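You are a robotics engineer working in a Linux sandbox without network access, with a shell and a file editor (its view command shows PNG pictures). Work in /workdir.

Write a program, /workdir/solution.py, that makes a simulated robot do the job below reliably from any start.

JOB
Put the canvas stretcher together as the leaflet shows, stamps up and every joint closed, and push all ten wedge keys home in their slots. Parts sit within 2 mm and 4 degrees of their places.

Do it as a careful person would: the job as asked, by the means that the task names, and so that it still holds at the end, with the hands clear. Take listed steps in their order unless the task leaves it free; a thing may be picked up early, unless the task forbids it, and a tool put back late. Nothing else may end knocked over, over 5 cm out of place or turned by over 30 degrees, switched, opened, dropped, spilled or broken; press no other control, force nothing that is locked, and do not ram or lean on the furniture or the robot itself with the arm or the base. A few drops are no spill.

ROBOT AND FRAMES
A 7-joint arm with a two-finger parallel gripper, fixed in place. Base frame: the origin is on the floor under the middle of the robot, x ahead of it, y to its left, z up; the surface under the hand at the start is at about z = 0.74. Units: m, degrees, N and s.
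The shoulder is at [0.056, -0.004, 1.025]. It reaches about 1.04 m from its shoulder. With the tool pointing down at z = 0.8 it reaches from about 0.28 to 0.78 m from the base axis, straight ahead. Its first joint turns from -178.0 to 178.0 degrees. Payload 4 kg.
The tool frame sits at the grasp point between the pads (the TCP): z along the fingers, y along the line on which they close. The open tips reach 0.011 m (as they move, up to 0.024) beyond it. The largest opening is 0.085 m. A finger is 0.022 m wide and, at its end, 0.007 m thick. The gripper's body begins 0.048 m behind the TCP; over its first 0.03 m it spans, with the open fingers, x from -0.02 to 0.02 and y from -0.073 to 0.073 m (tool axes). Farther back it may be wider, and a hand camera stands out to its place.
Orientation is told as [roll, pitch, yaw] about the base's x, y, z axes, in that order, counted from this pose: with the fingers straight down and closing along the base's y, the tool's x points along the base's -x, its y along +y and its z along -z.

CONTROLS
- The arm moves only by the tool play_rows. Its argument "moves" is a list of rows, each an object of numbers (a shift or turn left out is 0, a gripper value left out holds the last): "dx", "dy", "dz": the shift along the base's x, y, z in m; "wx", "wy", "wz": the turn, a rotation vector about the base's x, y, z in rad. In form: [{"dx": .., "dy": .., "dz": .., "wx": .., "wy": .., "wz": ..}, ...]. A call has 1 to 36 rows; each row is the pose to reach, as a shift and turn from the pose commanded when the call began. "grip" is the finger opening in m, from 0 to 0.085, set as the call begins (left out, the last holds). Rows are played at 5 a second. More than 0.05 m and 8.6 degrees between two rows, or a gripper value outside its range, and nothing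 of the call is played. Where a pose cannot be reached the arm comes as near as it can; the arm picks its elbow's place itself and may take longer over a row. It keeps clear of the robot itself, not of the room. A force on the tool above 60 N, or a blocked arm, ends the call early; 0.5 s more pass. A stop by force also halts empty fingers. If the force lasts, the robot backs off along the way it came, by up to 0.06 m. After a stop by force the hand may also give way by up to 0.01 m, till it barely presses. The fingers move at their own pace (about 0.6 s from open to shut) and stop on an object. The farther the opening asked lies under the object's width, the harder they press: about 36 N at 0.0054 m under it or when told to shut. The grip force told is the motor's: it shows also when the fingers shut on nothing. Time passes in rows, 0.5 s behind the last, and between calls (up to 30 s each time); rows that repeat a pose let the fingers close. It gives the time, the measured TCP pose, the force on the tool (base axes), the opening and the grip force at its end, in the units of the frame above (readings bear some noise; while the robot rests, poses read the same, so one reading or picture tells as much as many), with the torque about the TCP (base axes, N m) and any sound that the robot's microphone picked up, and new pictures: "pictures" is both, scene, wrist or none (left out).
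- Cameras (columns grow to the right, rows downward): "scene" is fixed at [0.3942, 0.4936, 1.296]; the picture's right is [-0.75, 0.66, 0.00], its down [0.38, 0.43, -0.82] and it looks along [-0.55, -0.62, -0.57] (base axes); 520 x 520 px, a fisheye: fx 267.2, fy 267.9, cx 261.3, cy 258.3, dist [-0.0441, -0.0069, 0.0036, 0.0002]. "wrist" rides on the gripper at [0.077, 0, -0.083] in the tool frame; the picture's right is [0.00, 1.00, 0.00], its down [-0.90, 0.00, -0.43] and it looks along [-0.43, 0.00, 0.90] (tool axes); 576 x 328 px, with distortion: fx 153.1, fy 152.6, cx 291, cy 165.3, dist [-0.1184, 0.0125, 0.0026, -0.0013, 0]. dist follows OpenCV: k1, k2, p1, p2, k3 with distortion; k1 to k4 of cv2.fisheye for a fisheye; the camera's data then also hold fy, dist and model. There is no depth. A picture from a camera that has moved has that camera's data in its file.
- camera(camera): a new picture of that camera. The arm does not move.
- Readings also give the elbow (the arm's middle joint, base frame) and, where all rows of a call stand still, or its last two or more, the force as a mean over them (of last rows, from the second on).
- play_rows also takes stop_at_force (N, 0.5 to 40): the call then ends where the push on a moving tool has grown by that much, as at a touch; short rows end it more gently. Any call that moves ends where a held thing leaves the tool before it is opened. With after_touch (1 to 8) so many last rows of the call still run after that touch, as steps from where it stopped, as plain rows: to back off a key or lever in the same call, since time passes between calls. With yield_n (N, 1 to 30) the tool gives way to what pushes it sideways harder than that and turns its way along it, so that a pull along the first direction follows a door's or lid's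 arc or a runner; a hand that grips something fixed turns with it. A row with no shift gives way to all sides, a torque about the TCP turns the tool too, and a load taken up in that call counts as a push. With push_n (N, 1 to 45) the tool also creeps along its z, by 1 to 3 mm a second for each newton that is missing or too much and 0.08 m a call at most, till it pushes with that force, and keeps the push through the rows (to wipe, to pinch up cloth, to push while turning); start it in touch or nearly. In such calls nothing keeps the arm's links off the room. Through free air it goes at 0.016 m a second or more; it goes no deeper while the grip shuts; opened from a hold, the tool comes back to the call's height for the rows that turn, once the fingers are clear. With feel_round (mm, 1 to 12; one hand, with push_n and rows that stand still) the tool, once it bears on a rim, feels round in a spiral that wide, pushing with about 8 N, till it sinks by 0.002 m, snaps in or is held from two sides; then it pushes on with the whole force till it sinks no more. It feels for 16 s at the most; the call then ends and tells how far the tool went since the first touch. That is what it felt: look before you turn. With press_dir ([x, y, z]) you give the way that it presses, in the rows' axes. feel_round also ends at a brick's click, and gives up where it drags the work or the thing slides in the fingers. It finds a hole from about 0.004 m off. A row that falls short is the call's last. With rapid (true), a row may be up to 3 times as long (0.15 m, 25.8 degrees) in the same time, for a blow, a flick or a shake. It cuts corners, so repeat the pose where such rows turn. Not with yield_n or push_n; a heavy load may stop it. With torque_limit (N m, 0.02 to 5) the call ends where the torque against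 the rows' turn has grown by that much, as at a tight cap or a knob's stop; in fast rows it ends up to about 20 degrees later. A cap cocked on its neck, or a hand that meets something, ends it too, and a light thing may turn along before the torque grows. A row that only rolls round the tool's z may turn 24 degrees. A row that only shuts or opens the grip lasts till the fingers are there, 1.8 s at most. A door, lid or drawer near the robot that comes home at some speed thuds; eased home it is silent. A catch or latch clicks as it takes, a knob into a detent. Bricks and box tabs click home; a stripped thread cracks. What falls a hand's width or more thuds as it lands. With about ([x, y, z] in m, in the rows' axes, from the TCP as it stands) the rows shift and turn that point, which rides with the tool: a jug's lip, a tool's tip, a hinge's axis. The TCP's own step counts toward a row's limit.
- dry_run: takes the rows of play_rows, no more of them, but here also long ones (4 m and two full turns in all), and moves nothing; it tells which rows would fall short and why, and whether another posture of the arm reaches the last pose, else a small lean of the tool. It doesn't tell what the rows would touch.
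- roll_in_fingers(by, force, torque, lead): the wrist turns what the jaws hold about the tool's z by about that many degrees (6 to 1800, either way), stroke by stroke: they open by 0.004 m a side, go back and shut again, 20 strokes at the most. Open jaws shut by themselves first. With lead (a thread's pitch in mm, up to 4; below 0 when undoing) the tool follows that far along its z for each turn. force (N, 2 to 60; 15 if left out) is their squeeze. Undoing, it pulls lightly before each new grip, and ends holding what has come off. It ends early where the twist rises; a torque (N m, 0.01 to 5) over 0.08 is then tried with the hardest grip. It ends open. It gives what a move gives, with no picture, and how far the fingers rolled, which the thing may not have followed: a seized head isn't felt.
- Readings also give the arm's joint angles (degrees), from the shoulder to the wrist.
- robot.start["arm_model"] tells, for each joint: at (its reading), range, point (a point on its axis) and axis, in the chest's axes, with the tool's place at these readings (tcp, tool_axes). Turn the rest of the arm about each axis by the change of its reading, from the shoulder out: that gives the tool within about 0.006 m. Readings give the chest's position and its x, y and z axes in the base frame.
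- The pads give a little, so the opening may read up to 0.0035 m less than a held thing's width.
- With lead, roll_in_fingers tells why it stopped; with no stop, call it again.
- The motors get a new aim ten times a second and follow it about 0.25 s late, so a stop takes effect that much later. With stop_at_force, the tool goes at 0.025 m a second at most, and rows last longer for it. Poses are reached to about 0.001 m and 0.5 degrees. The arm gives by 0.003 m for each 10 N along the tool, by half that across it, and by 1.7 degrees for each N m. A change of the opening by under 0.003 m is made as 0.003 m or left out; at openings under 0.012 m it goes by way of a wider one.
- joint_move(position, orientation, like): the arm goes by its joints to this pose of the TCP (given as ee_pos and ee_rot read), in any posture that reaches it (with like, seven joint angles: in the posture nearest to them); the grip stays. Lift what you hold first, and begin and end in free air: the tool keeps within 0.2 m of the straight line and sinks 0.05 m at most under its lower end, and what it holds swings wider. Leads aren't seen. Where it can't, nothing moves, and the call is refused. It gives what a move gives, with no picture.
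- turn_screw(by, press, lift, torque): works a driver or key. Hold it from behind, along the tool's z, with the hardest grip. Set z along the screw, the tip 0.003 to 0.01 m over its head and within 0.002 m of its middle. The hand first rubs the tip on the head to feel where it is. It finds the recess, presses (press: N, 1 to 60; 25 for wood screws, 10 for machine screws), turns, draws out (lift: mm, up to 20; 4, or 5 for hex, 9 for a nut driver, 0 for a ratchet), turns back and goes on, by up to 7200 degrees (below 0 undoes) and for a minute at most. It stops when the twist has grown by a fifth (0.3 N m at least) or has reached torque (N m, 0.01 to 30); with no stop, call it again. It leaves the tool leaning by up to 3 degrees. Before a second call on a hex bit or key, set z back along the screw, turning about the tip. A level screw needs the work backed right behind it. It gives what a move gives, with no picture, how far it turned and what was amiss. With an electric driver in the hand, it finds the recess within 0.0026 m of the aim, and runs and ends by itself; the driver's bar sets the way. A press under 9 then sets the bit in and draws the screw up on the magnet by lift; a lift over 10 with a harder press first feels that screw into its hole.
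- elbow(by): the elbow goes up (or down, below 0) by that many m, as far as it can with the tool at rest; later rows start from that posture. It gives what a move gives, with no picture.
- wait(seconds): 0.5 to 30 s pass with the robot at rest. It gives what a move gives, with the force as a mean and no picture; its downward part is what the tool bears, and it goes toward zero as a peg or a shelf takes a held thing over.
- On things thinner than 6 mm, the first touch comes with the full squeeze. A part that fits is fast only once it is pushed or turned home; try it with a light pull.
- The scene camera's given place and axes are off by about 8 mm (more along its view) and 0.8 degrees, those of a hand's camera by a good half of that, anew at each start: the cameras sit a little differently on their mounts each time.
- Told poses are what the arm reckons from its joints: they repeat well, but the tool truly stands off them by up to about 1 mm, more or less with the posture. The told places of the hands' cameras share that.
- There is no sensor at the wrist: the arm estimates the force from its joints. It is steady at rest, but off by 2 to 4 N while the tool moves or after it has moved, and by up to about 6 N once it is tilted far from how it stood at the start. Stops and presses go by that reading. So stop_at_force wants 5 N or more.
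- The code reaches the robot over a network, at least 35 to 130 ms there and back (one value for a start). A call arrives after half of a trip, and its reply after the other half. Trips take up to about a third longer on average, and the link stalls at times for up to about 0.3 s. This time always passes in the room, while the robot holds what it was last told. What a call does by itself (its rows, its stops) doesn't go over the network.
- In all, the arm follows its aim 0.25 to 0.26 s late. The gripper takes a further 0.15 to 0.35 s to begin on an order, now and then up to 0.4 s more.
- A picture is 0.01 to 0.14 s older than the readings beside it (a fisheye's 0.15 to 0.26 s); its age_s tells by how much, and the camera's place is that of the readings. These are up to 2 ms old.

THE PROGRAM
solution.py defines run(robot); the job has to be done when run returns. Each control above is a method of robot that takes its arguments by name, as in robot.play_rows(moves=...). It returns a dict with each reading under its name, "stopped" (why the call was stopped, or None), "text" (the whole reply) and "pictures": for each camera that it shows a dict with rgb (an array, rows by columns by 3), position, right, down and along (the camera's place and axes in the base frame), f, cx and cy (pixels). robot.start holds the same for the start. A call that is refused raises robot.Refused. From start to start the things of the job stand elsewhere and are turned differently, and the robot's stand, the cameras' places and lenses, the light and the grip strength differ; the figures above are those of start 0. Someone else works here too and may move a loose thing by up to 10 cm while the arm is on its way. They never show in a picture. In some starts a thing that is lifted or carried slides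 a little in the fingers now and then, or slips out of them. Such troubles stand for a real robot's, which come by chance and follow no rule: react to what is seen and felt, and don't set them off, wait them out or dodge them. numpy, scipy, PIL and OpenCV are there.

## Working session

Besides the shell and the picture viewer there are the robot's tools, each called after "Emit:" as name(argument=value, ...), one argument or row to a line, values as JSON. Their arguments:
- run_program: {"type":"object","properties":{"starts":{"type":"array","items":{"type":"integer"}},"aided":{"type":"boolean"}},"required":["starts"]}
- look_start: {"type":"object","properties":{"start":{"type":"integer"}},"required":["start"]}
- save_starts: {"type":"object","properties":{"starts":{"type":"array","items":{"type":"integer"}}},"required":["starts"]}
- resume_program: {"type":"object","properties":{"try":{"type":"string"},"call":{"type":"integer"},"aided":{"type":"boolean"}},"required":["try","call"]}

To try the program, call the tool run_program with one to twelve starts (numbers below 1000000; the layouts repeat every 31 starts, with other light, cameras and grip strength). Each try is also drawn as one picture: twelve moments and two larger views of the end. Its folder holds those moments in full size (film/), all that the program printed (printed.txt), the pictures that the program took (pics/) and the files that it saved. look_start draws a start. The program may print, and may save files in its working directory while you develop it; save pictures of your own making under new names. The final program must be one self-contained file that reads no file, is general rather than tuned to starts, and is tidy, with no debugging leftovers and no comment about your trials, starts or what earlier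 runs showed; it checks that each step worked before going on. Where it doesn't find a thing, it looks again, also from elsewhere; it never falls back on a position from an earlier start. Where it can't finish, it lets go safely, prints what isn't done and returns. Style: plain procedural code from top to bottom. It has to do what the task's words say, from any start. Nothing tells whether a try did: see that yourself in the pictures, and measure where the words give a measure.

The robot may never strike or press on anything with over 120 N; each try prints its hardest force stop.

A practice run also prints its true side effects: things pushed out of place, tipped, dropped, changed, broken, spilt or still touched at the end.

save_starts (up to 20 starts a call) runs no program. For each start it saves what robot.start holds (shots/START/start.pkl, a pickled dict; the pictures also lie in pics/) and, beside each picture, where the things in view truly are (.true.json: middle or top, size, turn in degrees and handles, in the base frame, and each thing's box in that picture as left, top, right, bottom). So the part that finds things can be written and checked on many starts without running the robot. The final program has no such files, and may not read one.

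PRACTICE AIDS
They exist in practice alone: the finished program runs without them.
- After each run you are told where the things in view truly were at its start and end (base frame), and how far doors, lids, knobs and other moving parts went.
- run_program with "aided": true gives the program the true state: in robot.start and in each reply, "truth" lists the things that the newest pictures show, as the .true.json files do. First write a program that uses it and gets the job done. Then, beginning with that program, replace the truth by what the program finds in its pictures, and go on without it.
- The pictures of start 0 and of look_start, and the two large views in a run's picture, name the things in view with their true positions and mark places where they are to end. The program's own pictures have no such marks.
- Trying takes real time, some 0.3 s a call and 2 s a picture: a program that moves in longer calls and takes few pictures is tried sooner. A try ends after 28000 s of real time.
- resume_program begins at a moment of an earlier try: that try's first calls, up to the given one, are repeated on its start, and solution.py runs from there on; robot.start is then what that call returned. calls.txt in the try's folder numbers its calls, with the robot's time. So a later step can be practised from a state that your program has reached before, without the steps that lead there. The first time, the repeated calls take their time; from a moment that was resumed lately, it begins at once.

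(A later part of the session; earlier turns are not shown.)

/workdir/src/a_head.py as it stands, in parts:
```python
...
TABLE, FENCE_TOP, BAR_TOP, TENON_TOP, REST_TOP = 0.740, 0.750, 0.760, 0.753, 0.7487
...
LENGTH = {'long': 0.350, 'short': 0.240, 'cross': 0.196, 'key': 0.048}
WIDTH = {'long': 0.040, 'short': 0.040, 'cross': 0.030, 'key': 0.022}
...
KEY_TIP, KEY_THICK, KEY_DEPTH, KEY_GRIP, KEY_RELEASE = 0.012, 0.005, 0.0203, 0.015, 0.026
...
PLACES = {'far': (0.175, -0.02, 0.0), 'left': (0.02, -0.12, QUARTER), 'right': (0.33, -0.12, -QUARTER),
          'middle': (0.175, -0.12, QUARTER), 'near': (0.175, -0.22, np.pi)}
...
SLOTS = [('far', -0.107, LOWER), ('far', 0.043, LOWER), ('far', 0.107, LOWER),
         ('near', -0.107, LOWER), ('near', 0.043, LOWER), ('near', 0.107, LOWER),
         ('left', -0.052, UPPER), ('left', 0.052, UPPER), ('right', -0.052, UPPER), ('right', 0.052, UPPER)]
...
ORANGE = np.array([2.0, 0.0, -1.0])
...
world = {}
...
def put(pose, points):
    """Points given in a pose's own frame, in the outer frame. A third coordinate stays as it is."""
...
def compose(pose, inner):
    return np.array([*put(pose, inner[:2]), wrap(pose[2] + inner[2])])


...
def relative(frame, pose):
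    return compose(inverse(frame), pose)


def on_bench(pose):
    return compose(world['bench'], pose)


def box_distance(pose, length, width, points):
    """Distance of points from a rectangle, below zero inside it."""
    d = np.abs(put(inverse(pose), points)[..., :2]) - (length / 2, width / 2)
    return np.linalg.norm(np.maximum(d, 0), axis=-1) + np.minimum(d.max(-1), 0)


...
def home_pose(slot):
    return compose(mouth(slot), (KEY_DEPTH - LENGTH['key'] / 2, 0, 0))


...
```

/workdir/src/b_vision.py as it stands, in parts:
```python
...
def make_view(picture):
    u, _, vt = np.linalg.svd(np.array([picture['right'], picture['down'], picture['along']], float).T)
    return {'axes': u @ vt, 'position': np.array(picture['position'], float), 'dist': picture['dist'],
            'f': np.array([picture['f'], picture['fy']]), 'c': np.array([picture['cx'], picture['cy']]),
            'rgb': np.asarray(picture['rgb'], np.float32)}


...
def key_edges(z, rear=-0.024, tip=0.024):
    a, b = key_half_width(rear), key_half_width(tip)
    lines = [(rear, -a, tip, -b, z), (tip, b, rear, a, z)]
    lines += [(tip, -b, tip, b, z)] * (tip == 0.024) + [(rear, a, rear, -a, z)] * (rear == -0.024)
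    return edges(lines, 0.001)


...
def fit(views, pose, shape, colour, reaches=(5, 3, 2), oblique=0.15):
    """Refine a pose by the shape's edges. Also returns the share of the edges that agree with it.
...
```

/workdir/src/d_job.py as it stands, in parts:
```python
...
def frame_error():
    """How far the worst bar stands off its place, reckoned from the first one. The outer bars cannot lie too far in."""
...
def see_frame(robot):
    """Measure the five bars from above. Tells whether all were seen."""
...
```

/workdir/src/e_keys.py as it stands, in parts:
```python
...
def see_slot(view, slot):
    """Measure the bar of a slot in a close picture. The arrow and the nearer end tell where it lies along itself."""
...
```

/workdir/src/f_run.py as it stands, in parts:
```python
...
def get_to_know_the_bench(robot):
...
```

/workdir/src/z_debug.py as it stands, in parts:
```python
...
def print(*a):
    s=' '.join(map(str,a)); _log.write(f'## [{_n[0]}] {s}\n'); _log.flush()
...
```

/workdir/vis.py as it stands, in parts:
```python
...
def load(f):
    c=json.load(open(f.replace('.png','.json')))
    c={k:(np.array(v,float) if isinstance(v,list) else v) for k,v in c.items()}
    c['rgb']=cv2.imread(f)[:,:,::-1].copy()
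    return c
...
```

Emit:
run_program(
  starts=[27,28,29,30,1000],
)

```text
start 27: the program ran to its end; ended at 1143 s after 816 calls; force stops 0; side effects: none; picture: runs/040_start27/film.png
truly, at the start (base frame, m): short stretcher bar middle [0.3, -0.169, 0.75], turned 41.0 degrees; short stretcher bar middle [0.2, -0.418, 0.75], turned -20.0 degrees; crossbar middle [0.356, -0.302, 0.75], turned 45.0 degrees; long stretcher bar middle [0.178, -0.602, 0.75], turned -52.0 degrees; wedge key middle [0.601, -0.049, 0.751], turned 104.0 degrees; wedge key middle [-0.024, -0.615, 0.751], turned -59.0 degrees; wedge key middle [0.614, -0.099, 0.751], turned 104.0 degrees; wedge key middle [0.003, -0.66, 0.751], turned -59.0 degrees; wedge key middle [0.626, -0.149, 0.751], turned 104.0 degrees; wedge key middle [0.03, -0.704, 0.751], turned -59.0 degrees; wedge key middle [0.639, -0.2, 0.751], turned 104.0 degrees; wedge key middle [0.056, -0.749, 0.751], turned -59.0 degrees; wedge key middle [0.651, -0.25, 0.751], turned 104.0 degrees; wedge key middle [0.083, -0.793, 0.751], turned -59.0 degrees; long stretcher bar middle [0.424, -0.452, 0.75], turned -135.0 degrees; key rest middle [0.629, -0.149, 0.744], turned -166.0 degrees
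truly, at the end (base frame, m): short stretcher bar middle [0.464, -0.272, 0.75], turned -45.0 degrees; short stretcher bar middle [0.245, -0.492, 0.75], turned 135.0 degrees; crossbar middle [0.354, -0.382, 0.75], turned 135.0 degrees; long stretcher bar middle [0.283, -0.311, 0.75], turned 45.0 degrees; wedge key middle [0.484, -0.36, 0.746], turned -135.0 degrees; wedge key middle [0.33, -0.297, 0.746], turned 45.0 degrees; wedge key middle [0.378, -0.466, 0.746], turned -134.0 degrees; wedge key middle [0.41, -0.252, 0.753], turned -44.0 degrees; wedge key middle [0.333, -0.511, 0.746], turned -135.0 degrees; wedge key middle [0.484, -0.325, 0.753], turned -46.0 degrees; wedge key middle [0.225, -0.403, 0.746], turned 45.0 degrees; wedge key middle [0.298, -0.512, 0.753], turned 134.0 degrees; wedge key middle [0.376, -0.252, 0.746], turned 45.0 degrees; wedge key middle [0.225, -0.438, 0.753], turned 135.0 degrees; long stretcher bar middle [0.425, -0.452, 0.75], turned -135.0 degrees; leaflet middle [0.604, -0.57, 0.873], turned -137.0 degrees
 mm aside, 0.5 degrees
key 2
  key -0.2 mm short of home, -0.1 mm aside, 0.4 degrees
key 3
  key -0.2 mm short of home, 0.2 mm aside, 0.3 degrees
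key 4
  key 0.8 mm short of home, 0.1 mm aside, 0.6 degrees
key 5
  key -0.3 mm short of home, 0.5 mm aside, 0.6 degrees
key 6
  key -0.3 mm short of home, -0.0 mm aside, 0.5 degrees
frame: the worst bar is 0.5 mm from its place
  key -0.1 mm short of home, 0.3 mm aside, 0.5 degrees
  key -0.1 mm short of home, 0.0 mm aside, -0.0 degrees
  key -0.1 mm short of home, 0.1 mm aside, -0.2 degrees
  key 1.0 mm short of home, 0.0 mm aside, 0.1 degrees
  key -0.3 mm short of home, 0.5 mm aside, -1.7 degrees
  key 0.7 mm short of home, 0.3 mm aside, 0.3 degrees
  key 2.2 mm short of home, 0.5 mm aside, 0.1 degrees
  key -0.3 mm short of home, 0.2 mm aside, -1.1 degrees
  key -0.1 mm short of home, 0.3 mm aside, 0.1 degrees
  key -0.1 mm short of home, -0.0 mm aside, 0.0 degrees
  key -0.3 mm short of home, 0.4 mm aside, 0.1 degrees
  key 1.9 mm short of home, 0.6 mm aside, 0.5 degrees
  key -0.6 mm short of home, 0.2 mm aside, -0.7 degrees
  key 1.1 mm short of home, 0.5 mm aside, -0.6 degrees
  key -0.3 mm short of home, 0.5 mm aside, 0.1 degrees
  key -0.2 mm short of home, 0.3 mm aside, -0.3 degrees
  key 0.0 mm short of home, 0.1 mm aside, 0.0 degrees
  key 0.1 mm short of home, 0.2 mm aside, 0.9 degrees
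  key -0.2 mm short of home, 0.3 mm aside, -0.1 degrees
  key -0.1 mm short of home, 0.2 mm aside, -0.8 degrees
  key -0.3 mm short of home, 0.6 mm aside, 0.4 degrees
  key -0.4 mm short of home, 0.3 mm aside, -0.2 degrees
key 7
  key -0.1 mm short of home, 0.1 mm aside, 0.5 degrees
key 8
  key -0.2 mm short of home, -0.2 mm aside, -1.0 degrees
key 9
  key 9.8 mm short of home, -0.1 mm aside, 0.4 degrees
  key -0.5 mm short of home, 0.2 mm aside, -2.6 degrees
key 10
  key -0.6 mm short of home, 0.2 mm aside, 0.1 degrees
  key 0.2 mm short of home, 0.5 mm aside, 0.7 degrees
  key -0.2 mm short of home, -0.0 mm aside, 0.2 degrees
  key -0.5 mm short of home, 0.2 mm aside, 0.4 degrees
  key -0.3 mm short of home, 0.2 mm aside, -0.5 degrees
  key -0.3 mm short of home, 0.5 mm aside, -0.2 degrees
  key -0.1 mm short of home, 0.3 mm aside, -0.4 degrees
  key -0.4 mm short of home, 0.2 mm aside, 0.3 degrees
  key -0.2 mm short of home, 0.0 mm aside, -0.7 degrees
  key -0.5 mm short of home, 0.3 mm aside, -2.3 degrees
  key -0.6 mm short of home, 0.2 mm aside, -0.2 degrees
done: the frame is closed and all ten keys are home

start 28: the program ran to its end; ended at 1074 s after 756 calls; force stops 0; side effects: none; picture: runs/040_start28/film.png
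truly, at the start (base frame, m): short stretcher bar middle [0.429, -0.112, 0.75], turned 128.0 degrees; short stretcher bar middle [0.088, -0.591, 0.75], turned -52.0 degrees; crossbar middle [0.534, -0.107, 0.75], turned -45.0 degrees; long stretcher bar middle [0.106, -0.481, 0.75], turned -42.0 degrees; wedge key middle [0.609, 0.035, 0.751], turned 106.0 degrees; wedge key middle [-0.025, -0.634, 0.751], turned -48.0 degrees; wedge key middle [0.624, -0.015, 0.751], turned 106.0 degrees; wedge key middle [0.01, -0.672, 0.751], turned -48.0 degrees; wedge key middle [0.638, -0.065, 0.751], turned 106.0 degrees; wedge key middle [0.045, -0.711, 0.751], turned -48.0 degrees; wedge key middle [0.652, -0.115, 0.751], turned 106.0 degrees; wedge key middle [0.08, -0.749, 0.751], turned -48.0 degrees; wedge key middle [0.666, -0.165, 0.751], turned 106.0 degrees; wedge key middle [0.115, -0.788, 0.751], turned -48.0 degrees; long stretcher bar middle [0.334, -0.36, 0.75], turned 63.0 degrees; leaflet middle [0.611, -0.485, 0.873], turned -141.0 degrees
truly, at the end (base frame, m): short stretcher bar middle [0.428, -0.237, 0.75], turned -45.0 degrees; short stretcher bar middle [0.209, -0.456, 0.75], turned 135.0 degrees; crossbar middle [0.319, -0.347, 0.75], turned -45.0 degrees; long stretcher bar middle [0.248, -0.276, 0.75], turned 45.0 degrees; wedge key middle [0.448, -0.325, 0.746], turned -135.0 degrees; wedge key middle [0.341, -0.217, 0.746], turned 45.0 degrees; wedge key middle [0.342, -0.431, 0.746], turned -135.0 degrees; wedge key middle [0.375, -0.217, 0.753], turned -46.0 degrees; wedge key middle [0.297, -0.476, 0.746], turned -135.0 degrees; wedge key middle [0.449, -0.29, 0.753], turned -45.0 degrees; wedge key middle [0.189, -0.369, 0.746],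 turned 45.0 degrees; wedge key middle [0.263, -0.476, 0.753], turned 135.0 degrees; wedge key middle [0.296, -0.262, 0.746], turned 45.0 degrees; wedge key middle [0.19, -0.402, 0.753], turned 133.0 degrees; long stretcher bar middle [0.389, -0.417, 0.75], turned -135.0 degrees; leaflet middle [0.611, -0.485, 0.873], turned -141.0 degrees
laying a long bar aside
first long bar: in the corner
left bar: 0.0 mm short of its place
right bar: 0.3 mm short of its place
middle bar: 0.2 mm short of its place
second long bar: -0.6 mm short of its place
frame: the worst bar is 0.5 mm from its place
key 1
  key -0.4 mm short of home, -0.1 mm aside, -1.3 degrees
key 2
  key -0.5 mm short of home, -0.0 mm aside, -1.4 degrees
key 3
  key -0.6 mm short of home, -0.2 mm aside, -1.1 degrees
key 4
  key 2.5 mm short of home, 0.3 mm aside, 1.1 degrees
  key -0.5 mm short of home, 0.6 mm aside, -0.6 degrees
key 5
  key 0.0 mm short of home, 0.3 mm aside, -0.3 degrees
key 6
  key -0.2 mm short of home, -0.0 mm aside, -0.1 degrees
frame: the worst bar is 0.4 mm from its place
  key 0.0 mm short of home, 0.1 mm aside, -1.3 degrees
  key -0.1 mm short of home, 0.2 mm aside, -0.2 degrees
  key -0.3 mm short of home, 0.2 mm aside, -0.0 degrees
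  key -0.1 mm short of home, 1.0 mm aside, 0.2 degrees
  key 0.3 mm short of home, 0.0 mm aside, -0.8 degrees
  key -0.1 mm short of home, 0.1 mm aside, 0.4 degrees
key 7
  key -0.2 mm short of home, 0.5 mm aside, -0.3 degrees
key 8
  key -0.6 mm short of home, 0.1 mm aside, 0.6 degrees
key 9
  key -0.2 mm short of home, 0.2 mm aside, -0.2 degrees
key 10
  key 0.4 mm short of home, 0.6 mm aside, -1.9 degrees
frame: the worst bar is 0.3 mm from its place
  key -0.2 mm short of home, -0.1 mm aside, -1.9 degrees
  key -0.2 mm short of home, -0.1 mm aside, -1.4 degrees
  key -0.4 mm short of home, -0.1 mm aside, 0.1 degrees
  key -0.2 mm short of home, 0.6 mm aside, -0.8 degrees
  key 0.3 mm short of home, -0.0 mm aside, -0.1 degrees
  key 0.2 mm short of home, 0.3 mm aside, 0.5 degrees
  key -0.2 mm short of home, 0.6 mm aside, 0.2 degrees
  key -0.2 mm short of home, -0.1 mm aside, -0.1 degrees
  key 0.2 mm short of home, 0.3 mm aside, 0.7 degrees
  key 0.4 mm short of home, 0.6 mm aside, -1.4 degrees
done: the frame is closed and all ten keys are home

start 29: the program ran to its end; ended at 1731 s after 1269 calls; force stops 0; side effects: none; picture: runs/040_start29/film.png
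truly, at the start (base frame, m): short stretcher bar middle [0.456, -0.281, 0.75], turned -118.0 degrees; short stretcher bar middle [0.183, -0.813, 0.75], turned -47.0 degrees; crossbar middle [0.461, -0.107, 0.75], turned -127.0 degrees; long stretcher bar middle [0.311, -0.585, 0.75], turned 130.0 degrees; wedge key middle [0.639, -0.045, 0.751], turned 112.0 degrees; wedge key middle [0.092, -0.532, 0.751], turned -44.0 degrees; wedge key middle [0.658, -0.093, 0.751], turned 112.0 degrees; wedge key middle [0.13, -0.568, 0.751], turned -44.0 degrees; wedge key middle [0.678, -0.141, 0.751], turned 112.0 degrees; wedge key middle [0.167, -0.604, 0.751], turned -44.0 degrees; wedge key middle [0.697, -0.189, 0.751], turned 112.0 degrees; wedge key middle [0.205, -0.64, 0.751], turned -44.0 degrees; wedge key middle [0.242, -0.676, 0.751], turned -44.0 degrees; long stretcher bar middle [0.53, -0.417, 0.75], turned -135.0 degrees
truly, at the end (base frame, m): short stretcher bar middle [0.351, -0.456, 0.75], turned 135.0 degrees; short stretcher bar middle [0.57, -0.237, 0.75], turned -45.0 degrees; crossbar middle [0.461, -0.346, 0.75], turned 135.0 degrees; long stretcher bar middle [0.389, -0.275, 0.75], turned 45.0 degrees; wedge key middle [0.589, -0.324, 0.746], turned -134.0 degrees; wedge key middle [0.331, -0.368, 0.746], turned 45.0 degrees; wedge key middle [0.483, -0.431, 0.746], turned -134.0 degrees; wedge key middle [0.482, -0.217, 0.746], turned 44.0 degrees; wedge key middle [0.437, -0.262, 0.746], turned 45.0 degrees; wedge key middle [0.59, -0.29, 0.753], turned -46.0 degrees; wedge key middle [0.516, -0.217, 0.753], turned -46.0 degrees; wedge key middle [0.332, -0.402, 0.753], turned 136.0 degrees; wedge key middle [0.416, -0.472, 0.752],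 turned 117.0 degrees; long stretcher bar middle [0.531, -0.417, 0.75], turned -135.0 degrees; leaflet middle [0.728, -0.477, 0.873], turned -132.0 degrees; key rest middle [0.166, -0.607, 0.744], turned -134.0 degrees
-0.4 mm short of home, 0.5 mm aside, -1.3 degrees
  key -0.2 mm short of home, 0.2 mm aside, -2.3 degrees
  key 10.4 mm short of home, 5.7 mm aside, -17.3 degrees
  key 10.3 mm short of home, 5.7 mm aside, -18.1 degrees
  key 10.3 mm short of home, 5.5 mm aside, -17.1 degrees
  key 10.0 mm short of home, 5.4 mm aside, -17.5 degrees
  key 10.3 mm short of home, 5.5 mm aside, -17.1 degrees
  key 10.2 mm short of home, 5.5 mm aside, -17.5 degrees
  key 0.1 mm short of home, -0.5 mm aside, 0.1 degrees
  key 0.7 mm short of home, 0.1 mm aside, 1.0 degrees
  key 0.9 mm short of home, -0.3 mm aside, 1.6 degrees
  key 1.2 mm short of home, -1.9 mm aside, -10.7 degrees
  key 0.7 mm short of home, -1.8 mm aside, -12.0 degrees
  key -0.1 mm short of home, 0.0 mm aside, -2.2 degrees
  key 0.8 mm short of home, 0.0 mm aside, 0.4 degrees
  key 0.3 mm short of home, 0.1 mm aside, -0.6 degrees
  key -0.4 mm short of home, 0.3 mm aside, -2.7 degrees
  key -0.5 mm short of home, 0.2 mm aside, -2.5 degrees
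  key -0.4 mm short of home, 0.2 mm aside, -0.9 degrees
  key 10.4 mm short of home, 5.8 mm aside, -18.0 degrees
  key 10.5 mm short of home, 5.9 mm aside, -17.8 degrees
  key 10.3 mm short of home, 5.5 mm aside, -17.6 degrees
  key 10.3 mm short of home, 5.7 mm aside, -18.2 degrees
  key 10.6 mm short of home, 5.9 mm aside, -17.2 degrees
  key 10.4 mm short of home, 5.8 mm aside, -17.7 degrees
  key -0.2 mm short of home, -0.4 mm aside, -0.4 degrees
  key 0.7 mm short of home, 0.1 mm aside, 0.9 degrees
  key 1.1 mm short of home, -0.2 mm aside, 2.2 degrees
  key -0.0 mm short of home, -0.3 mm aside, 1.8 degrees
  key 1.5 mm short of home, -2.0 mm aside, -11.4 degrees
  key 1.1 mm short of home, -1.5 mm aside, -11.1 degrees
  key -0.2 mm short of home, 0.4 mm aside, -0.8 degrees
  key 1.0 mm short of home, 0.1 mm aside, 0.5 degrees
  key 0.5 mm short of home, 0.3 mm aside, 0.1 degrees
  key -0.1 mm short of home, 0.6 mm aside, -0.6 degrees
  key -0.2 mm short of home, 0.0 mm aside, -0.5 degrees
  key 10.6 mm short of home, 5.9 mm aside, -18.6 degrees
  key 10.6 mm short of home, 5.8 mm aside, -18.7 degrees
  key 8.8 mm short of home, 5.0 mm aside, -17.4 degrees
  key 8.9 mm short of home, 5.3 mm aside, -16.5 degrees
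  key 10.1 mm short of home, 5.6 mm aside, -17.8 degrees
  key 10.2 mm short of home, 5.5 mm aside, -17.1 degrees
  key 0.9 mm short of home, -0.3 mm aside, 0.8 degrees
not done: not every key is home and square; 5 of 5 bars are joined and 10 of 10 keys are in

start 30: the program ran to its end; ended at 1077 s after 762 calls; force stops 0; side effects: none; picture: runs/040_start30/film.png
truly, at the start (base frame, m): short stretcher bar middle [0.629, 0.448, 0.75], turned -84.0 degrees; short stretcher bar middle [0.369, -0.144, 0.75], turned -32.0 degrees; crossbar middle [0.32, 0.075, 0.75], turned -16.0 degrees; long stretcher bar middle [0.457, -0.295, 0.75], turned -170.0 degrees; wedge key middle [0.363, 0.291, 0.751], turned -155.0 degrees; wedge key middle [0.254, -0.403, 0.751], turned -22.0 degrees; wedge key middle [0.41, 0.312, 0.751], turned -155.0 degrees; wedge key middle [0.302, -0.423, 0.751], turned -22.0 degrees; wedge key middle [0.458, 0.334, 0.751], turned -155.0 degrees; wedge key middle [0.35, -0.442, 0.751], turned -22.0 degrees; wedge key middle [0.505, 0.356, 0.751], turned -155.0 degrees; wedge key middle [0.399, -0.462, 0.751], turned -22.0 degrees; wedge key middle [0.552, 0.377, 0.751], turned -155.0 degrees; wedge key middle [0.447, -0.482, 0.751], turned -22.0 degrees; long stretcher bar middle [0.52, -0.02, 0.75], turned -90.0 degrees; leaflet middle [0.755, 0.07, 0.873], turned -91.0 degrees
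truly, at the end (base frame, m): short stretcher bar middle [0.421, 0.135, 0.75], turned 0.0 degrees; short stretcher bar middle [0.42, -0.174, 0.75], turned 180.0 degrees; crossbar middle [0.421, -0.019, 0.75], turned -180.0 degrees; long stretcher bar middle [0.321, -0.02, 0.75], turned 90.0 degrees; wedge key middle [0.497, 0.087, 0.746], turned -89.0 degrees; wedge key middle [0.497, -0.063, 0.746], turned -90.0 degrees; wedge key middle [0.497, -0.127, 0.746], turned -90.0 degrees; wedge key middle [0.345, -0.126, 0.746], turned 91.0 degrees; wedge key middle [0.345, 0.024, 0.746], turned 91.0 degrees; wedge key middle [0.344, 0.088, 0.746], turned 91.0 degrees; wedge key middle [0.369, 0.112, 0.753], turned 1.0 degrees; wedge key middle [0.473, 0.112, 0.753], turned -1.0 degrees; wedge key middle [0.369, -0.151, 0.753], turned -180.0 degrees; wedge key middle [0.472, -0.151, 0.753], turned -180.0 degrees; long stretcher bar middle [0.52, -0.02, 0.75], turned -90.0 degrees; key rest middle [0.35, -0.445, 0.744], turned -112.0 degrees
laying a short bar aside
first long bar: in the corner
right bar: -0.2 mm short of its place
laying a cross bar aside
left bar: -0.8 mm short of its place
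middle bar: -0.6 mm short of its place
  stopped: stopped in row 3: the held thing left the tool; the commanded pose is now the measured one
  the bar has slipped out
second long bar: -0.6 mm short of its place
frame: the worst bar is 0.5 mm from its place
key 1
  key 0.1 mm short of home, 0.1 mm aside, 0.8 degrees
key 2
  key 0.0 mm short of home, -0.2 mm aside, 0.2 degrees
key 3
  key -0.1 mm short of home, -0.2 mm aside, 0.1 degrees
key 4
  key -0.0 mm short of home, 0.3 mm aside, -0.1 degrees
key 5
  key 0.3 mm short of home, -0.0 mm aside, 0.9 degrees
key 6
  stopped: stopped in row 2: the held thing left the tool; the commanded pose is now the measured one
  the key has slipped out
  key 0.0 mm short of home, -0.0 mm aside, 1.0 degrees
  key 0.2 mm short of home, -0.1 mm aside, 0.4 degrees
  key 0.3 mm short of home, -0.1 mm aside, 0.4 degrees
  key 0.1 mm short of home, -0.0 mm aside, 0.7 degrees
  key -0.2 mm short of home, 0.0 mm aside, 0.2 degrees
  key 0.4 mm short of home, -0.2 mm aside, -0.2 degrees
  key -0.3 mm short of home, -0.1 mm aside, 0.9 degrees
key 7
  key 0.0 mm short of home, 0.3 mm aside, 0.6 degrees
key 8
  key 0.0 mm short of home, -0.4 mm aside, -0.4 degrees
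key 9
  stopped: stopped in row 1: the held thing left the tool; the commanded pose is now the measured one
  the key has slipped out
  key -0.2 mm short of home, 0.3 mm aside, 0.9 degrees
key 10
  stopped: stopped in row 2: the held thing left the tool; the commanded pose is now the measured one
  the key has slipped out
  key 0.0 mm short of home, -0.0 mm aside, 0.7 degrees
frame: the worst bar is 0.7 mm from its place
  key 0.1 mm short of home, 0.2 mm aside, 1.0 degrees
  key 0.2 mm short of home, 0.0 mm aside, 1.0 degrees
  key -0.5 mm short of home, -0.0 mm aside, 0.8 degrees
  key -0.1 mm short of home, 0.1 mm aside, 0.2 degrees
  key 0.5 mm short of home, -0.0 mm aside, 0.3 degrees
  key -0.4 mm short of home, -0.1 mm aside, 1.4 degrees
  key 0.2 mm short of home, 0.3 mm aside, 0.9 degrees
  key 0.3 mm short of home, -0.7 mm aside, -1.6 degrees
  key -0.6 mm short of home, 0.0 mm aside, -1.4 degrees
  key 0.1 mm short of home, 0.0 mm aside, 0.7 degrees
done: the frame is closed and all ten keys are home

start 1000: the program ran to its end; ended at 1505 s after 984 calls; force stops 0; side effects: none; picture: runs/040_start1000/film.png
truly, at the start (base frame, m): short stretcher bar middle [0.634, 0.022, 0.75], turned 132.0 degrees; short stretcher bar middle [0.17, -0.476, 0.75], turned -42.0 degrees; crossbar middle [0.854, -0.105, 0.75], turned -114.0 degrees; long stretcher bar middle [0.223, -0.423, 0.75], turned 134.0 degrees; wedge key middle [0.7, 0.189, 0.751], turned 117.0 degrees; wedge key middle [0.028, -0.463, 0.751], turned -48.0 degrees; wedge key middle [0.723, 0.142, 0.751], turned 117.0 degrees; wedge key middle [0.063, -0.501, 0.751], turned -48.0 degrees; wedge key middle [0.747, 0.096, 0.751], turned 117.0 degrees; wedge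 key middle [0.098, -0.54, 0.751], turned -48.0 degrees; wedge key middle [0.77, 0.049, 0.751], turned 117.0 degrees; wedge key middle [0.133, -0.578, 0.751], turned -48.0 degrees; wedge key middle [0.793, 0.003, 0.751], turned 117.0 degrees; wedge key middle [0.168, -0.617, 0.751], turned -48.0 degrees; long stretcher bar middle [0.334, -0.253, 0.75], turned 97.0 degrees; key rest middle [0.096, -0.541, 0.744], turned -138.0 degrees
truly, at the end (base frame, m): short stretcher bar middle [0.534, -0.131, 0.75], turned -45.0 degrees; short stretcher bar middle [0.313, -0.352, 0.75], turned 136.0 degrees; crossbar middle [0.425, -0.241, 0.75], turned -45.0 degrees; long stretcher bar middle [0.354, -0.17, 0.75], turned 45.0 degrees; wedge key middle [0.448, -0.113, 0.746], turned 45.0 degrees; wedge key middle [0.554, -0.218, 0.746], turned -135.0 degrees; wedge key middle [0.481, -0.111, 0.753], turned -45.0 degrees; wedge key middle [0.449, -0.325, 0.746], turned -135.0 degrees; wedge key middle [0.555, -0.185, 0.753], turned -45.0 degrees; wedge key middle [0.403, -0.37, 0.746], turned -135.0 degrees; wedge key middle [0.368, -0.37, 0.753], turned 138.0 degrees; wedge key middle [0.295, -0.263, 0.746], turned 43.0 degrees; wedge key middle [0.295, -0.295, 0.753], turned 136.0 degrees; wedge key middle [0.402, -0.158, 0.746], turned 44.0 degrees; long stretcher bar middle [0.496, -0.311, 0.75], turned -135.0 degrees; key rest middle [0.096, -0.542, 0.744], turned -138.0 degrees
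first long bar: in the corner
left bar: -1.0 mm short of its place
right bar: -0.6 mm short of its place
laying a cross bar aside
middle bar: -0.7 mm short of its place
second long bar: 0.3 mm short of its place
frame: the worst bar is 0.6 mm from its place
key 1
  key -0.2 mm short of home, 0.3 mm aside, 0.5 degrees
key 2
  key -0.2 mm short of home, 0.1 mm aside, -0.6 degrees
key 3
  key -0.4 mm short of home, 0.2 mm aside, 0.5 degrees
key 4
  key -0.2 mm short of home, 0.7 mm aside, 0.1 degrees
key 5
  key 0.2 mm short of home, 0.5 mm aside, -1.0 degrees
key 6
  stopped: stopped in row 20: the held thing left the tool; the commanded pose is now the measured one
  the key has slipped out
  key -0.1 mm short of home, -0.0 mm aside, 0.6 degrees
frame: the worst bar is 0.7 mm from its place
  key 0.1 mm short of home, 0.5 mm aside, 0.1 degrees
  key -0.2 mm short of home, 0.3 mm aside, -0.1 degrees
  key -0.3 mm short of home, 0.3 mm aside, 0.4 degrees
  key 0.1 mm short of home, 0.3 mm aside, -0.7 degrees
  key 0.4 mm short of home, 0.5 mm aside, -0.5 degrees
  key -0.1 mm short of home, -0.3 mm aside, -0.6 degrees
key 7
  stopped: stopped in row 27: the held thing left the tool; the commanded pose is now the measured one
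  the key has slipped out
  key -0.2 mm short of home, 0.2 mm aside, 0.2 degrees
key 8
  key -0.5 mm short of home, -0.2 mm aside, 0.6 degrees
key 9
  key -0.2 mm short of home, 0.5 mm aside, -0.4 degrees
key 10
  key 8.7 mm short of home, 2.1 mm aside, -6.6 degrees
  key 6.2 mm short of home, 0.7 mm aside, -4.1 degrees
  key 5.9 mm short of home, 0.7 mm aside, -3.3 degrees
  key 6.5 mm short of home, 1.0 mm aside, -4.6 degrees
  key 7.2 mm short of home, 0.9 mm aside, -4.5 degrees
  there is no key in the slot
frame: the worst bar is 0.4 mm from its place
  the key is not between the fingers
  the key is not between the fingers
  the key is not between the fingers
  drawing the key into the open
frame: the worst bar is 0.6 mm from its place
  the key is not between the fingers
  the key is not between the fingers
  the key is not between the fingers
  drawing the key into the open
  the key is not between the fingers
  the key is not between the fingers
  the key is not between the fingers
  drawing the key into the open
  the key is not between the fingers
  the key is not between the fingers
not done: a key would not go into the right bar; 5 of 5 bars are joined and 9 of 10 keys are in
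```

```bash
cd /workdir; awk '/^key 7/{f=1} f' runs/040_start29/printed.txt | head -32 | sed 's/ mm short of home,/s/;s/ mm aside,/a/;s/ degrees//' | tr '\n' '|'; echo; head -12 runs/040_start29/printed.txt | tr '\n' '|'; echo; cat > callpics.py <<'E'
import sys,glob,os,cv2,numpy as np
def table(run):
    calls=[l.split() for l in open(f'runs/{run}/calls.txt') if l.strip()]
    cams=[int(c[0]) for c in calls if c[3].startswith('camera')]
    files=sorted(glob.glob(f'runs/{run}/pics/*_wrist.png'),key=lambda f:int(os.path.basename(f).split('_')[0]))
    files=files[len(files)-len(cams):]
    return dict(zip(cams,files))
if __name__=='__main__':
    T=table(sys.argv[1])
    if len(sys.argv)==3: print([k for k in T if k>=int(sys.argv[2])])
    else:
        ims=[]
        for a in sys.argv[2:]:
            n=min(k for k in T if k>=int(a))
            im=cv2.imread(T[n])[30:210,186:396]; im=cv2.resize(im,None,fx=1.8,fy=1.8,interpolation=cv2.INTER_CUBIC); cv2.putText(im,str(n),(5,20),0,0.7,(255,0,0),2); ims.append(im)
        while len(ims)%4: ims.append(ims[0]*0)
        cv2.imwrite('v/w.png',np.vstack([np.hstack(ims[i:i+4]) for i in range(0,len(ims),4)]))
E
python callpics.py 040_start29 600 | cut -c1-330; python callpics.py 040_start1000 660 | cut -c1-300
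```

```text
key 7|  stopped: stopped in row 9: the held thing left the tool; the commanded pose is now the measured one|  the key has slipped out|  stopped: stopped in row 4: the held thing left the tool; the commanded pose is now the measured one|  the key has slipped out|  key 0.5s 0.9a -0.3|key 8|  key -0.5s 0.3a -1.0|key 9|  key -0.4s -0.0a -1.3|key 10|  key 3.0s 0.5a -1.9|  key -0.4s -0.3a 0.3|frame: the worst bar is 0.6 mm from its place|  key 0.3s 0.4a 0.7|  key 0.3s -0.1a 1.4|  key 13.0s 0.0a -1.7|  key 0.9s -1.0a -11.5|  key -0.1s 0.4a 0.2|  key 0.6s -0.2a 0.0|  key 0.6s 0.0a -1.1|  key -0.4s 0.3a -1.9|  key -0.2s 0.1a -0.4|  key 10.0s 5.7a -17.6|  key 11.1s 6.0a -17.6|  key 9.5s 5.6a -18.3|  key 9.2s 5.4a -17.1|  key 9.2s 5.6a -18.2|  key 10.5s 6.1a -18.9|  key 0.2s -0.3a 0.3|  key 0.5s 0.0a -0.2|  key 0.4s -0.2a 1.3|
first long bar: in the corner|  stopped: stopped in row 9: the held thing left the tool; the commanded pose is now the measured one|  the bar has slipped out|  the bar has been moved|right bar: -0.0 mm short of its place|laying a cross bar aside|left bar: -0.5 mm short of its place|  stopped: stopped in row 24: the held thing left the tool; the commanded pose is now the measured one|  the bar has slipped out|  the bar has slipped out|middle bar: -0.0 mm short of its place|second long bar: -0.9 mm short of its place|
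[602, 604, 606, 616, 618, 620, 631, 641, 643, 645, 651, 654, 666, 676, 678, 680, 686, 689, 701, 711, 713, 715, 721, 724, 735, 744, 746, 748, 754, 764, 767, 769, 789, 791, 794, 797, 806, 809, 812, 815, 819, 822, 826, 835, 847, 856, 867, 876, 879, 882, 884, 887, 890, 894, 897, 900, 904, 907, 911, 921, 932, 941, 953, 963, 966, 969,
[668, 677, 679, 681, 687, 690, 703, 714, 724, 726, 728, 734, 744, 756, 768, 780, 792, 795, 815, 817, 829, 840, 849, 855, 857, 877, 879, 881, 883, 893, 904, 913, 919, 921, 923, 925, 934, 945, 954, 960, 962, 964, 966, 975]
```

```bash
cd /workdir && python callpics.py 040_start29 721 724 754 764 767 789 797 806 809 826 && cp v/w.png v/a.png && python callpics.py 040_start1000 726 728 734 744 756 768 780 792 795 817
```

```text
(no output)
```

View /workdir/v/a.png

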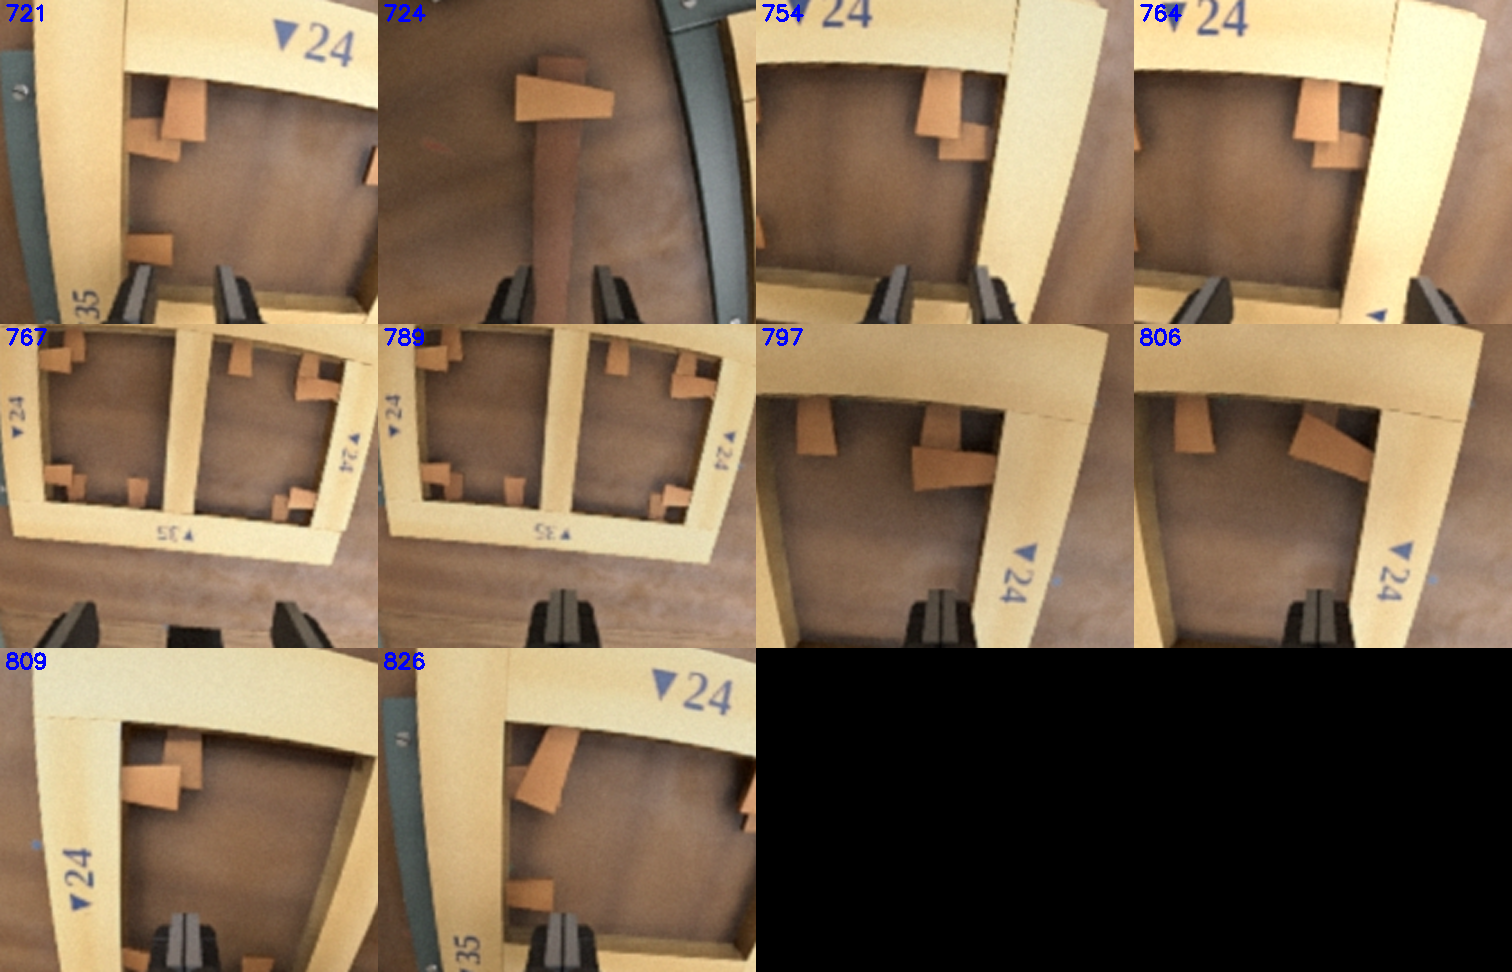

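View /workdir/v/w.png

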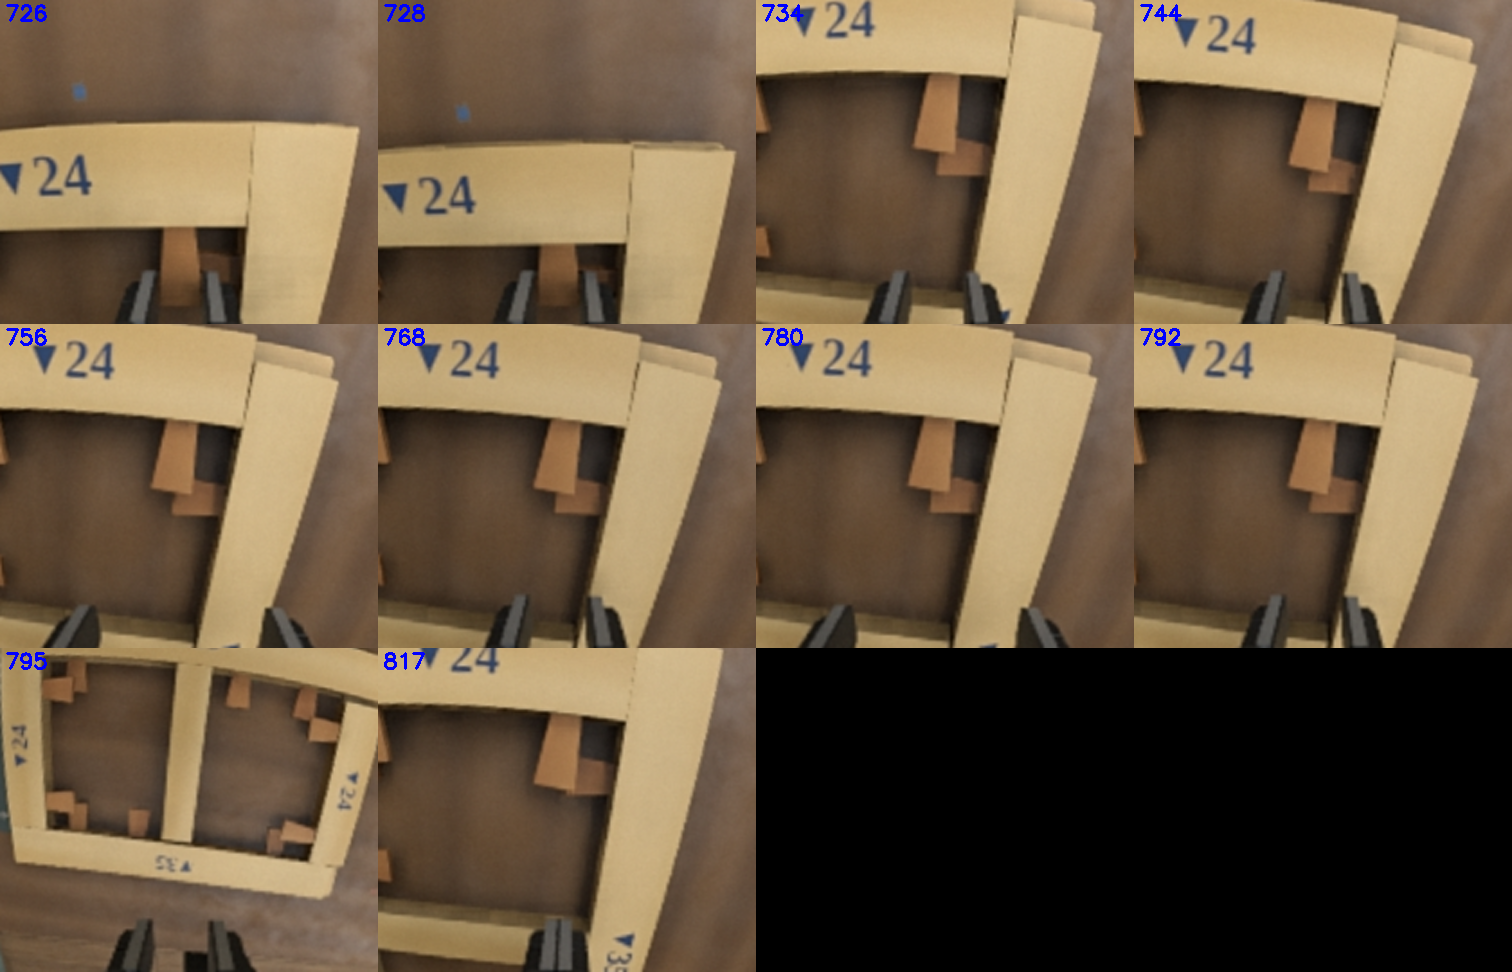

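```bash
cd /workdir && f(){ awk -v a=$2 -v b=$3 '$1>=a && $1<=b && $3 ~ /pinch/ && $3 !~ /let_go|travel|settle/' runs/$1/log.txt | sed -E 's/^([0-9]+) [0-9.]+ ([a-z_]+)<[^ ]* d=(\[[^]]*\]) \[[^,]*, [^,]*, ([0-9.]+)\] \[[^]]*\] F(\[[^]]*\]) op([0-9.]+) \[[^]]*\](.*)/\1 \2 z\4 F\5 op\6\7/' | cut -c1-90; echo; }; f 039_start22 844 876; f 036_start34 0 20; f 038_start34 0 40; grep -A1 -E '^(844|855|865|87[5-7]) PIC' runs/039_start22/log.txt | grep -o 'w\[0.2[23][0-9]*, -0.3[36][0-9]*, [0-9.]*\][-0-9./]*' | tr '\n' ' '
```

```text
847 shift z0.7641 F[0.8, 0.0, 1.5] op0.0848  
848 pinch z0.765 F[0.8, 1.5, 3.7] op0.0765  
849 pinch z0.7662 F[-1.0, 0.0, 6.9] op0.0732  
850 pinch z0.7686 F[-4.7, -3.6, 12.8] op0.0672  
858 shift z0.7661 F[0.3, -0.9, 0.8] op0.0844  
859 pinch z0.7676 F[-0.4, -0.4, 4.0] op0.0728  
860 pinch z0.7696 F[-5.9, -4.5, 9.8] op0.066  
868 shift z0.7644 F[0.5, 0.5, 0.2] op0.0832  
869 pinch z0.7643 F[-0.8, -1.5, 1.8] op0.0728  
870 pinch z0.7651 F[-4.7, -6.8, 0.4] op0.0677  

3 shift z0.7696 F[1.4, -0.8, 1.2] op0.0848 stopped in row 2: the force on the tool changed

3 shift z0.7691 F[0.0, -1.6, 6.7] op0.0855  
4 pinch z0.7709 F[-4.8, -2.4, 14.2] op0.0788  
5 pinch z0.7692 F[-7.3, -4.1, 17.9] op0.076  
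6 pinch z0.772 F[-9.8, -4.3, 23.4] op0.0687  
14 shift z0.7652 F[0.0, -1.5, 1.8] op0.0853  
15 pinch z0.7657 F[-1.5, -3.5, 2.3] op0.0769  
16 pinch z0.7675 F[-2.9, -4.7, 3.4] op0.0728  
17 pinch z0.7696 F[-5.1, -7.6, 5.2] op0.0668  
25 shift z0.7641 F[-1.1, -1.0, 0.7] op0.0853  
26 pinch z0.7652 F[-2.1, -2.0, 1.1] op0.0764  
27 pinch z0.7662 F[-2.7, -3.1, 2.6] op0.0736  
28 pinch z0.7673 F[-6.0, -5.3, 2.2] op0.0676  

w[0.225, -0.333, 0.746]45/2 w[0.229, -0.362, 0.752]135/5 w[0.226, -0.333, 0.746]47/2 w[0.231, -0.362, 0.752]135/4 w[0.225, -0.333, 0.746]47/2 w[0.231, -0.361, 0.753]134/4 w[0.225, -0.333, 0.746]47/2 w[0.225, -0.367, 0.753]135/2 
```

```bash
cd /workdir && cat off.py && sed -n '/^def make_view/,/^def project/p;/^def key_edges/,/^def /p;/^def fit(/,/^def /p' src/b_vision.py
```

```text
import sys,glob,pickle,re
exec(''.join(open(f'src/{n}.py').read() for n in ('a_head','b_vision','c_motion','d_job','e_keys')))
import vis
def pics(run):
    d=glob.glob(f'runs/{run}*')[0]
    L=[(int(l.split()[0]),l.split()[2]) for l in open(d+'/log.txt') if ' PIC ' in l]
    F=sorted(glob.glob(d+'/pics/*wrist.png'),key=lambda f:int(f.split('/')[-1].split('_')[0]))
    return {n:(fn,f) for (n,fn),f in zip(L,F[-len(L):])}
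def V(P,n): return make_view(vis.load(P[n][1]))
def W(run,n):
    d=glob.glob(f'runs/{run}*')[0]
    f=[f for f in sorted(glob.glob(d+'/w_0*.pkl')+glob.glob(d+'/w_1*.pkl')) if int(f.split('/')[-1][2:6])<=n][-1]
    world.clear(); world.update(pickle.load(open(f,'rb')))
def make_view(picture):
    u, _, vt = np.linalg.svd(np.array([picture['right'], picture['down'], picture['along']], float).T)
    return {'axes': u @ vt, 'position': np.array(picture['position'], float), 'dist': picture['dist'],
            'f': np.array([picture['f'], picture['fy']]), 'c': np.array([picture['cx'], picture['cy']]),
            'rgb': np.asarray(picture['rgb'], np.float32)}


def camera_place(view, mount):
    return view['position'] + view['axes'] @ mount[:3]


def project(view, points, mount=None):
def key_edges(z, rear=-0.024, tip=0.024):
    a, b = key_half_width(rear), key_half_width(tip)
    lines = [(rear, -a, tip, -b, z), (tip, b, rear, a, z)]
    lines += [(tip, -b, tip, b, z)] * (tip == 0.024) + [(rear, a, rear, -a, z)] * (rear == -0.024)
    return edges(lines, 0.001)


def fence_edges():
def fit(views, pose, shape, colour, reaches=(5, 3, 2), oblique=0.15):
    """Refine a pose by the shape's edges. Also returns the share of the edges that agree with it.

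    Colours bleed over their edges, by a number of pixels that is fitted along with the pose."""
    start, scale = np.array([*pose, 0.0]), np.array([0.001, 0.001, 0.01, 0.1])
    x = start.copy()

    def misses(p):
        mount = world['mount'] + np.eye(7)[6] * p[3] * (colour is not BRIGHT)
        return np.concatenate([edge_errors(v, p[:3], f, mount) for v, f in zip(views, found)])
    for reach in reaches:
        found = [find_edges(view, x[:3], shape, colour, reach, oblique) for view in views]
        x = least_squares(lambda p: np.append(misses(p), 0.03 * (p - start) / scale), x,
                          loss='cauchy', f_scale=0.15 * reach, x_scale=scale).x
    agree = np.abs(misses(x)) < np.concatenate([f[3] for f in found])
    return x[:3], float(agree.sum() / max(1, len(shape)) / len(views))


def sweep(view, pose, shape):
```

```bash
cd /workdir && cat > rebuild.py <<'E'
# python rebuild.py RUN FRAME_CALL NFILLED -> world pickle from the pictures of a clean run
from off import *
exec(open('src/f_run.py').read())
from callpics import table
run_,call,nf=sys.argv[1],int(sys.argv[2]),int(sys.argv[3])
T=table(run_); queue=[T[k] for k in sorted(T)]
def picture(robot): return make_view(vis.load(queue.pop(0)))
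def look_at(robot,*a): return picture(robot)
def straighten(*a): pass
def rise(*a): pass
world.update(mount=np.zeros(7), bars=[], keys=[], rests=[], placed={}, filled=[], vain=[])
get_to_know_the_bench(None)
world['bars']=[]; world['keys']=[]
for name in PLACES:
    world['placed'][name]=dict(kind={'far':'long','near':'long','middle':'cross'}.get(name,'short'),pose=on_bench(PLACES[name]),mishaps=0)
world['filled']=list(SLOTS[:nf]); world['rear']=np.zeros(3)
for _ in range(2):
    queue=[T[call]]; print(see_frame(None),frame_error())
print(world['bench'],world['mount'].round(4))
pickle.dump(world,open(f'w_{run_}.pkl','wb'))
E
python rebuild.py 040_start29 789 10 & python rebuild.py 040_start1000 815 9; wait
python - <<'E'
from off import *
from callpics import table
def show(run,n,slot):
    T=table(run); view=make_view(vis.load(T[n])); print(run,n,see_slot(view,slot),end=' ')
    home=home_pose(slot)
    for out in (0.0,0.004,0.008,0.012):
        guess = compose(home, (-out, 0, 0))
        shape = key_edges(TABLE + slot[2] + KEY_THICK - 0.0007, tip=out)
        for other in world['filled']:
            if other != slot:
                shape = shape[box_distance(home_pose(other), LENGTH['key'], WIDTH['key'], put(guess, shape[:, :2])) > 0.002]
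        pose, share = fit([view], guess, shape, ORANGE, (5, 3, 2), oblique=0.5)
        s2=fit([view], pose, shape[shape[:, 3] < -0.9], ORANGE, (2,), oblique=0.5)[1]
        print((relative(home,pose)*(1000,1000,57.3)).round(1),round(share,2),round(s2,2),end=' | ')
    print()
world.update(pickle.load(open('w_040_start1000.pkl','rb')))
for n in (728,734,744,780,792): show('040_start1000',n,SLOTS[9])
world.update(pickle.load(open('w_040_start29.pkl','rb')))
for n,s in ((797,2),(826,8)): show('040_start29',n,SLOTS[s])
E
```

```text
Traceback (most recent call last):
  File "<string>", line 731, in straighten
AttributeError: 'NoneType' object has no attribute 'joint_move'

During handling of the above exception, another exception occurred:

Traceback (most recent call last):
Traceback (most recent call last):
  File "<string>", line 731, in straighten
AttributeError: 'NoneType' object has no attribute 'joint_move'

During handling of the above exception, another exception occurred:

Traceback (most recent call last):
  File "/workdir/rebuild.py", line 12, in <module>
    get_to_know_the_bench(None)
    ~~~~~~~~~~~~~~~~~~~~~^^^^^^
  File "<string>", line 6, in get_to_know_the_bench
  File "<string>", line 837, in search_fence
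  File "<string>", line 829, in high_view
  File "<string>", line 733, in straighten
AttributeError: 'NoneType' object has no attribute 'Refused'
  File "/workdir/rebuild.py", line 12, in <module>
    get_to_know_the_bench(None)
    ~~~~~~~~~~~~~~~~~~~~~^^^^^^
  File "<string>", line 6, in get_to_know_the_bench
  File "<string>", line 837, in search_fence
  File "<string>", line 829, in high_view
  File "<string>", line 733, in straighten
AttributeError: 'NoneType' object has no attribute 'Refused'
Traceback (most recent call last):
  File "<stdin>", line 16, in <module>
FileNotFoundError: [Errno 2] No such file or directory: 'w_040_start1000.pkl'
```

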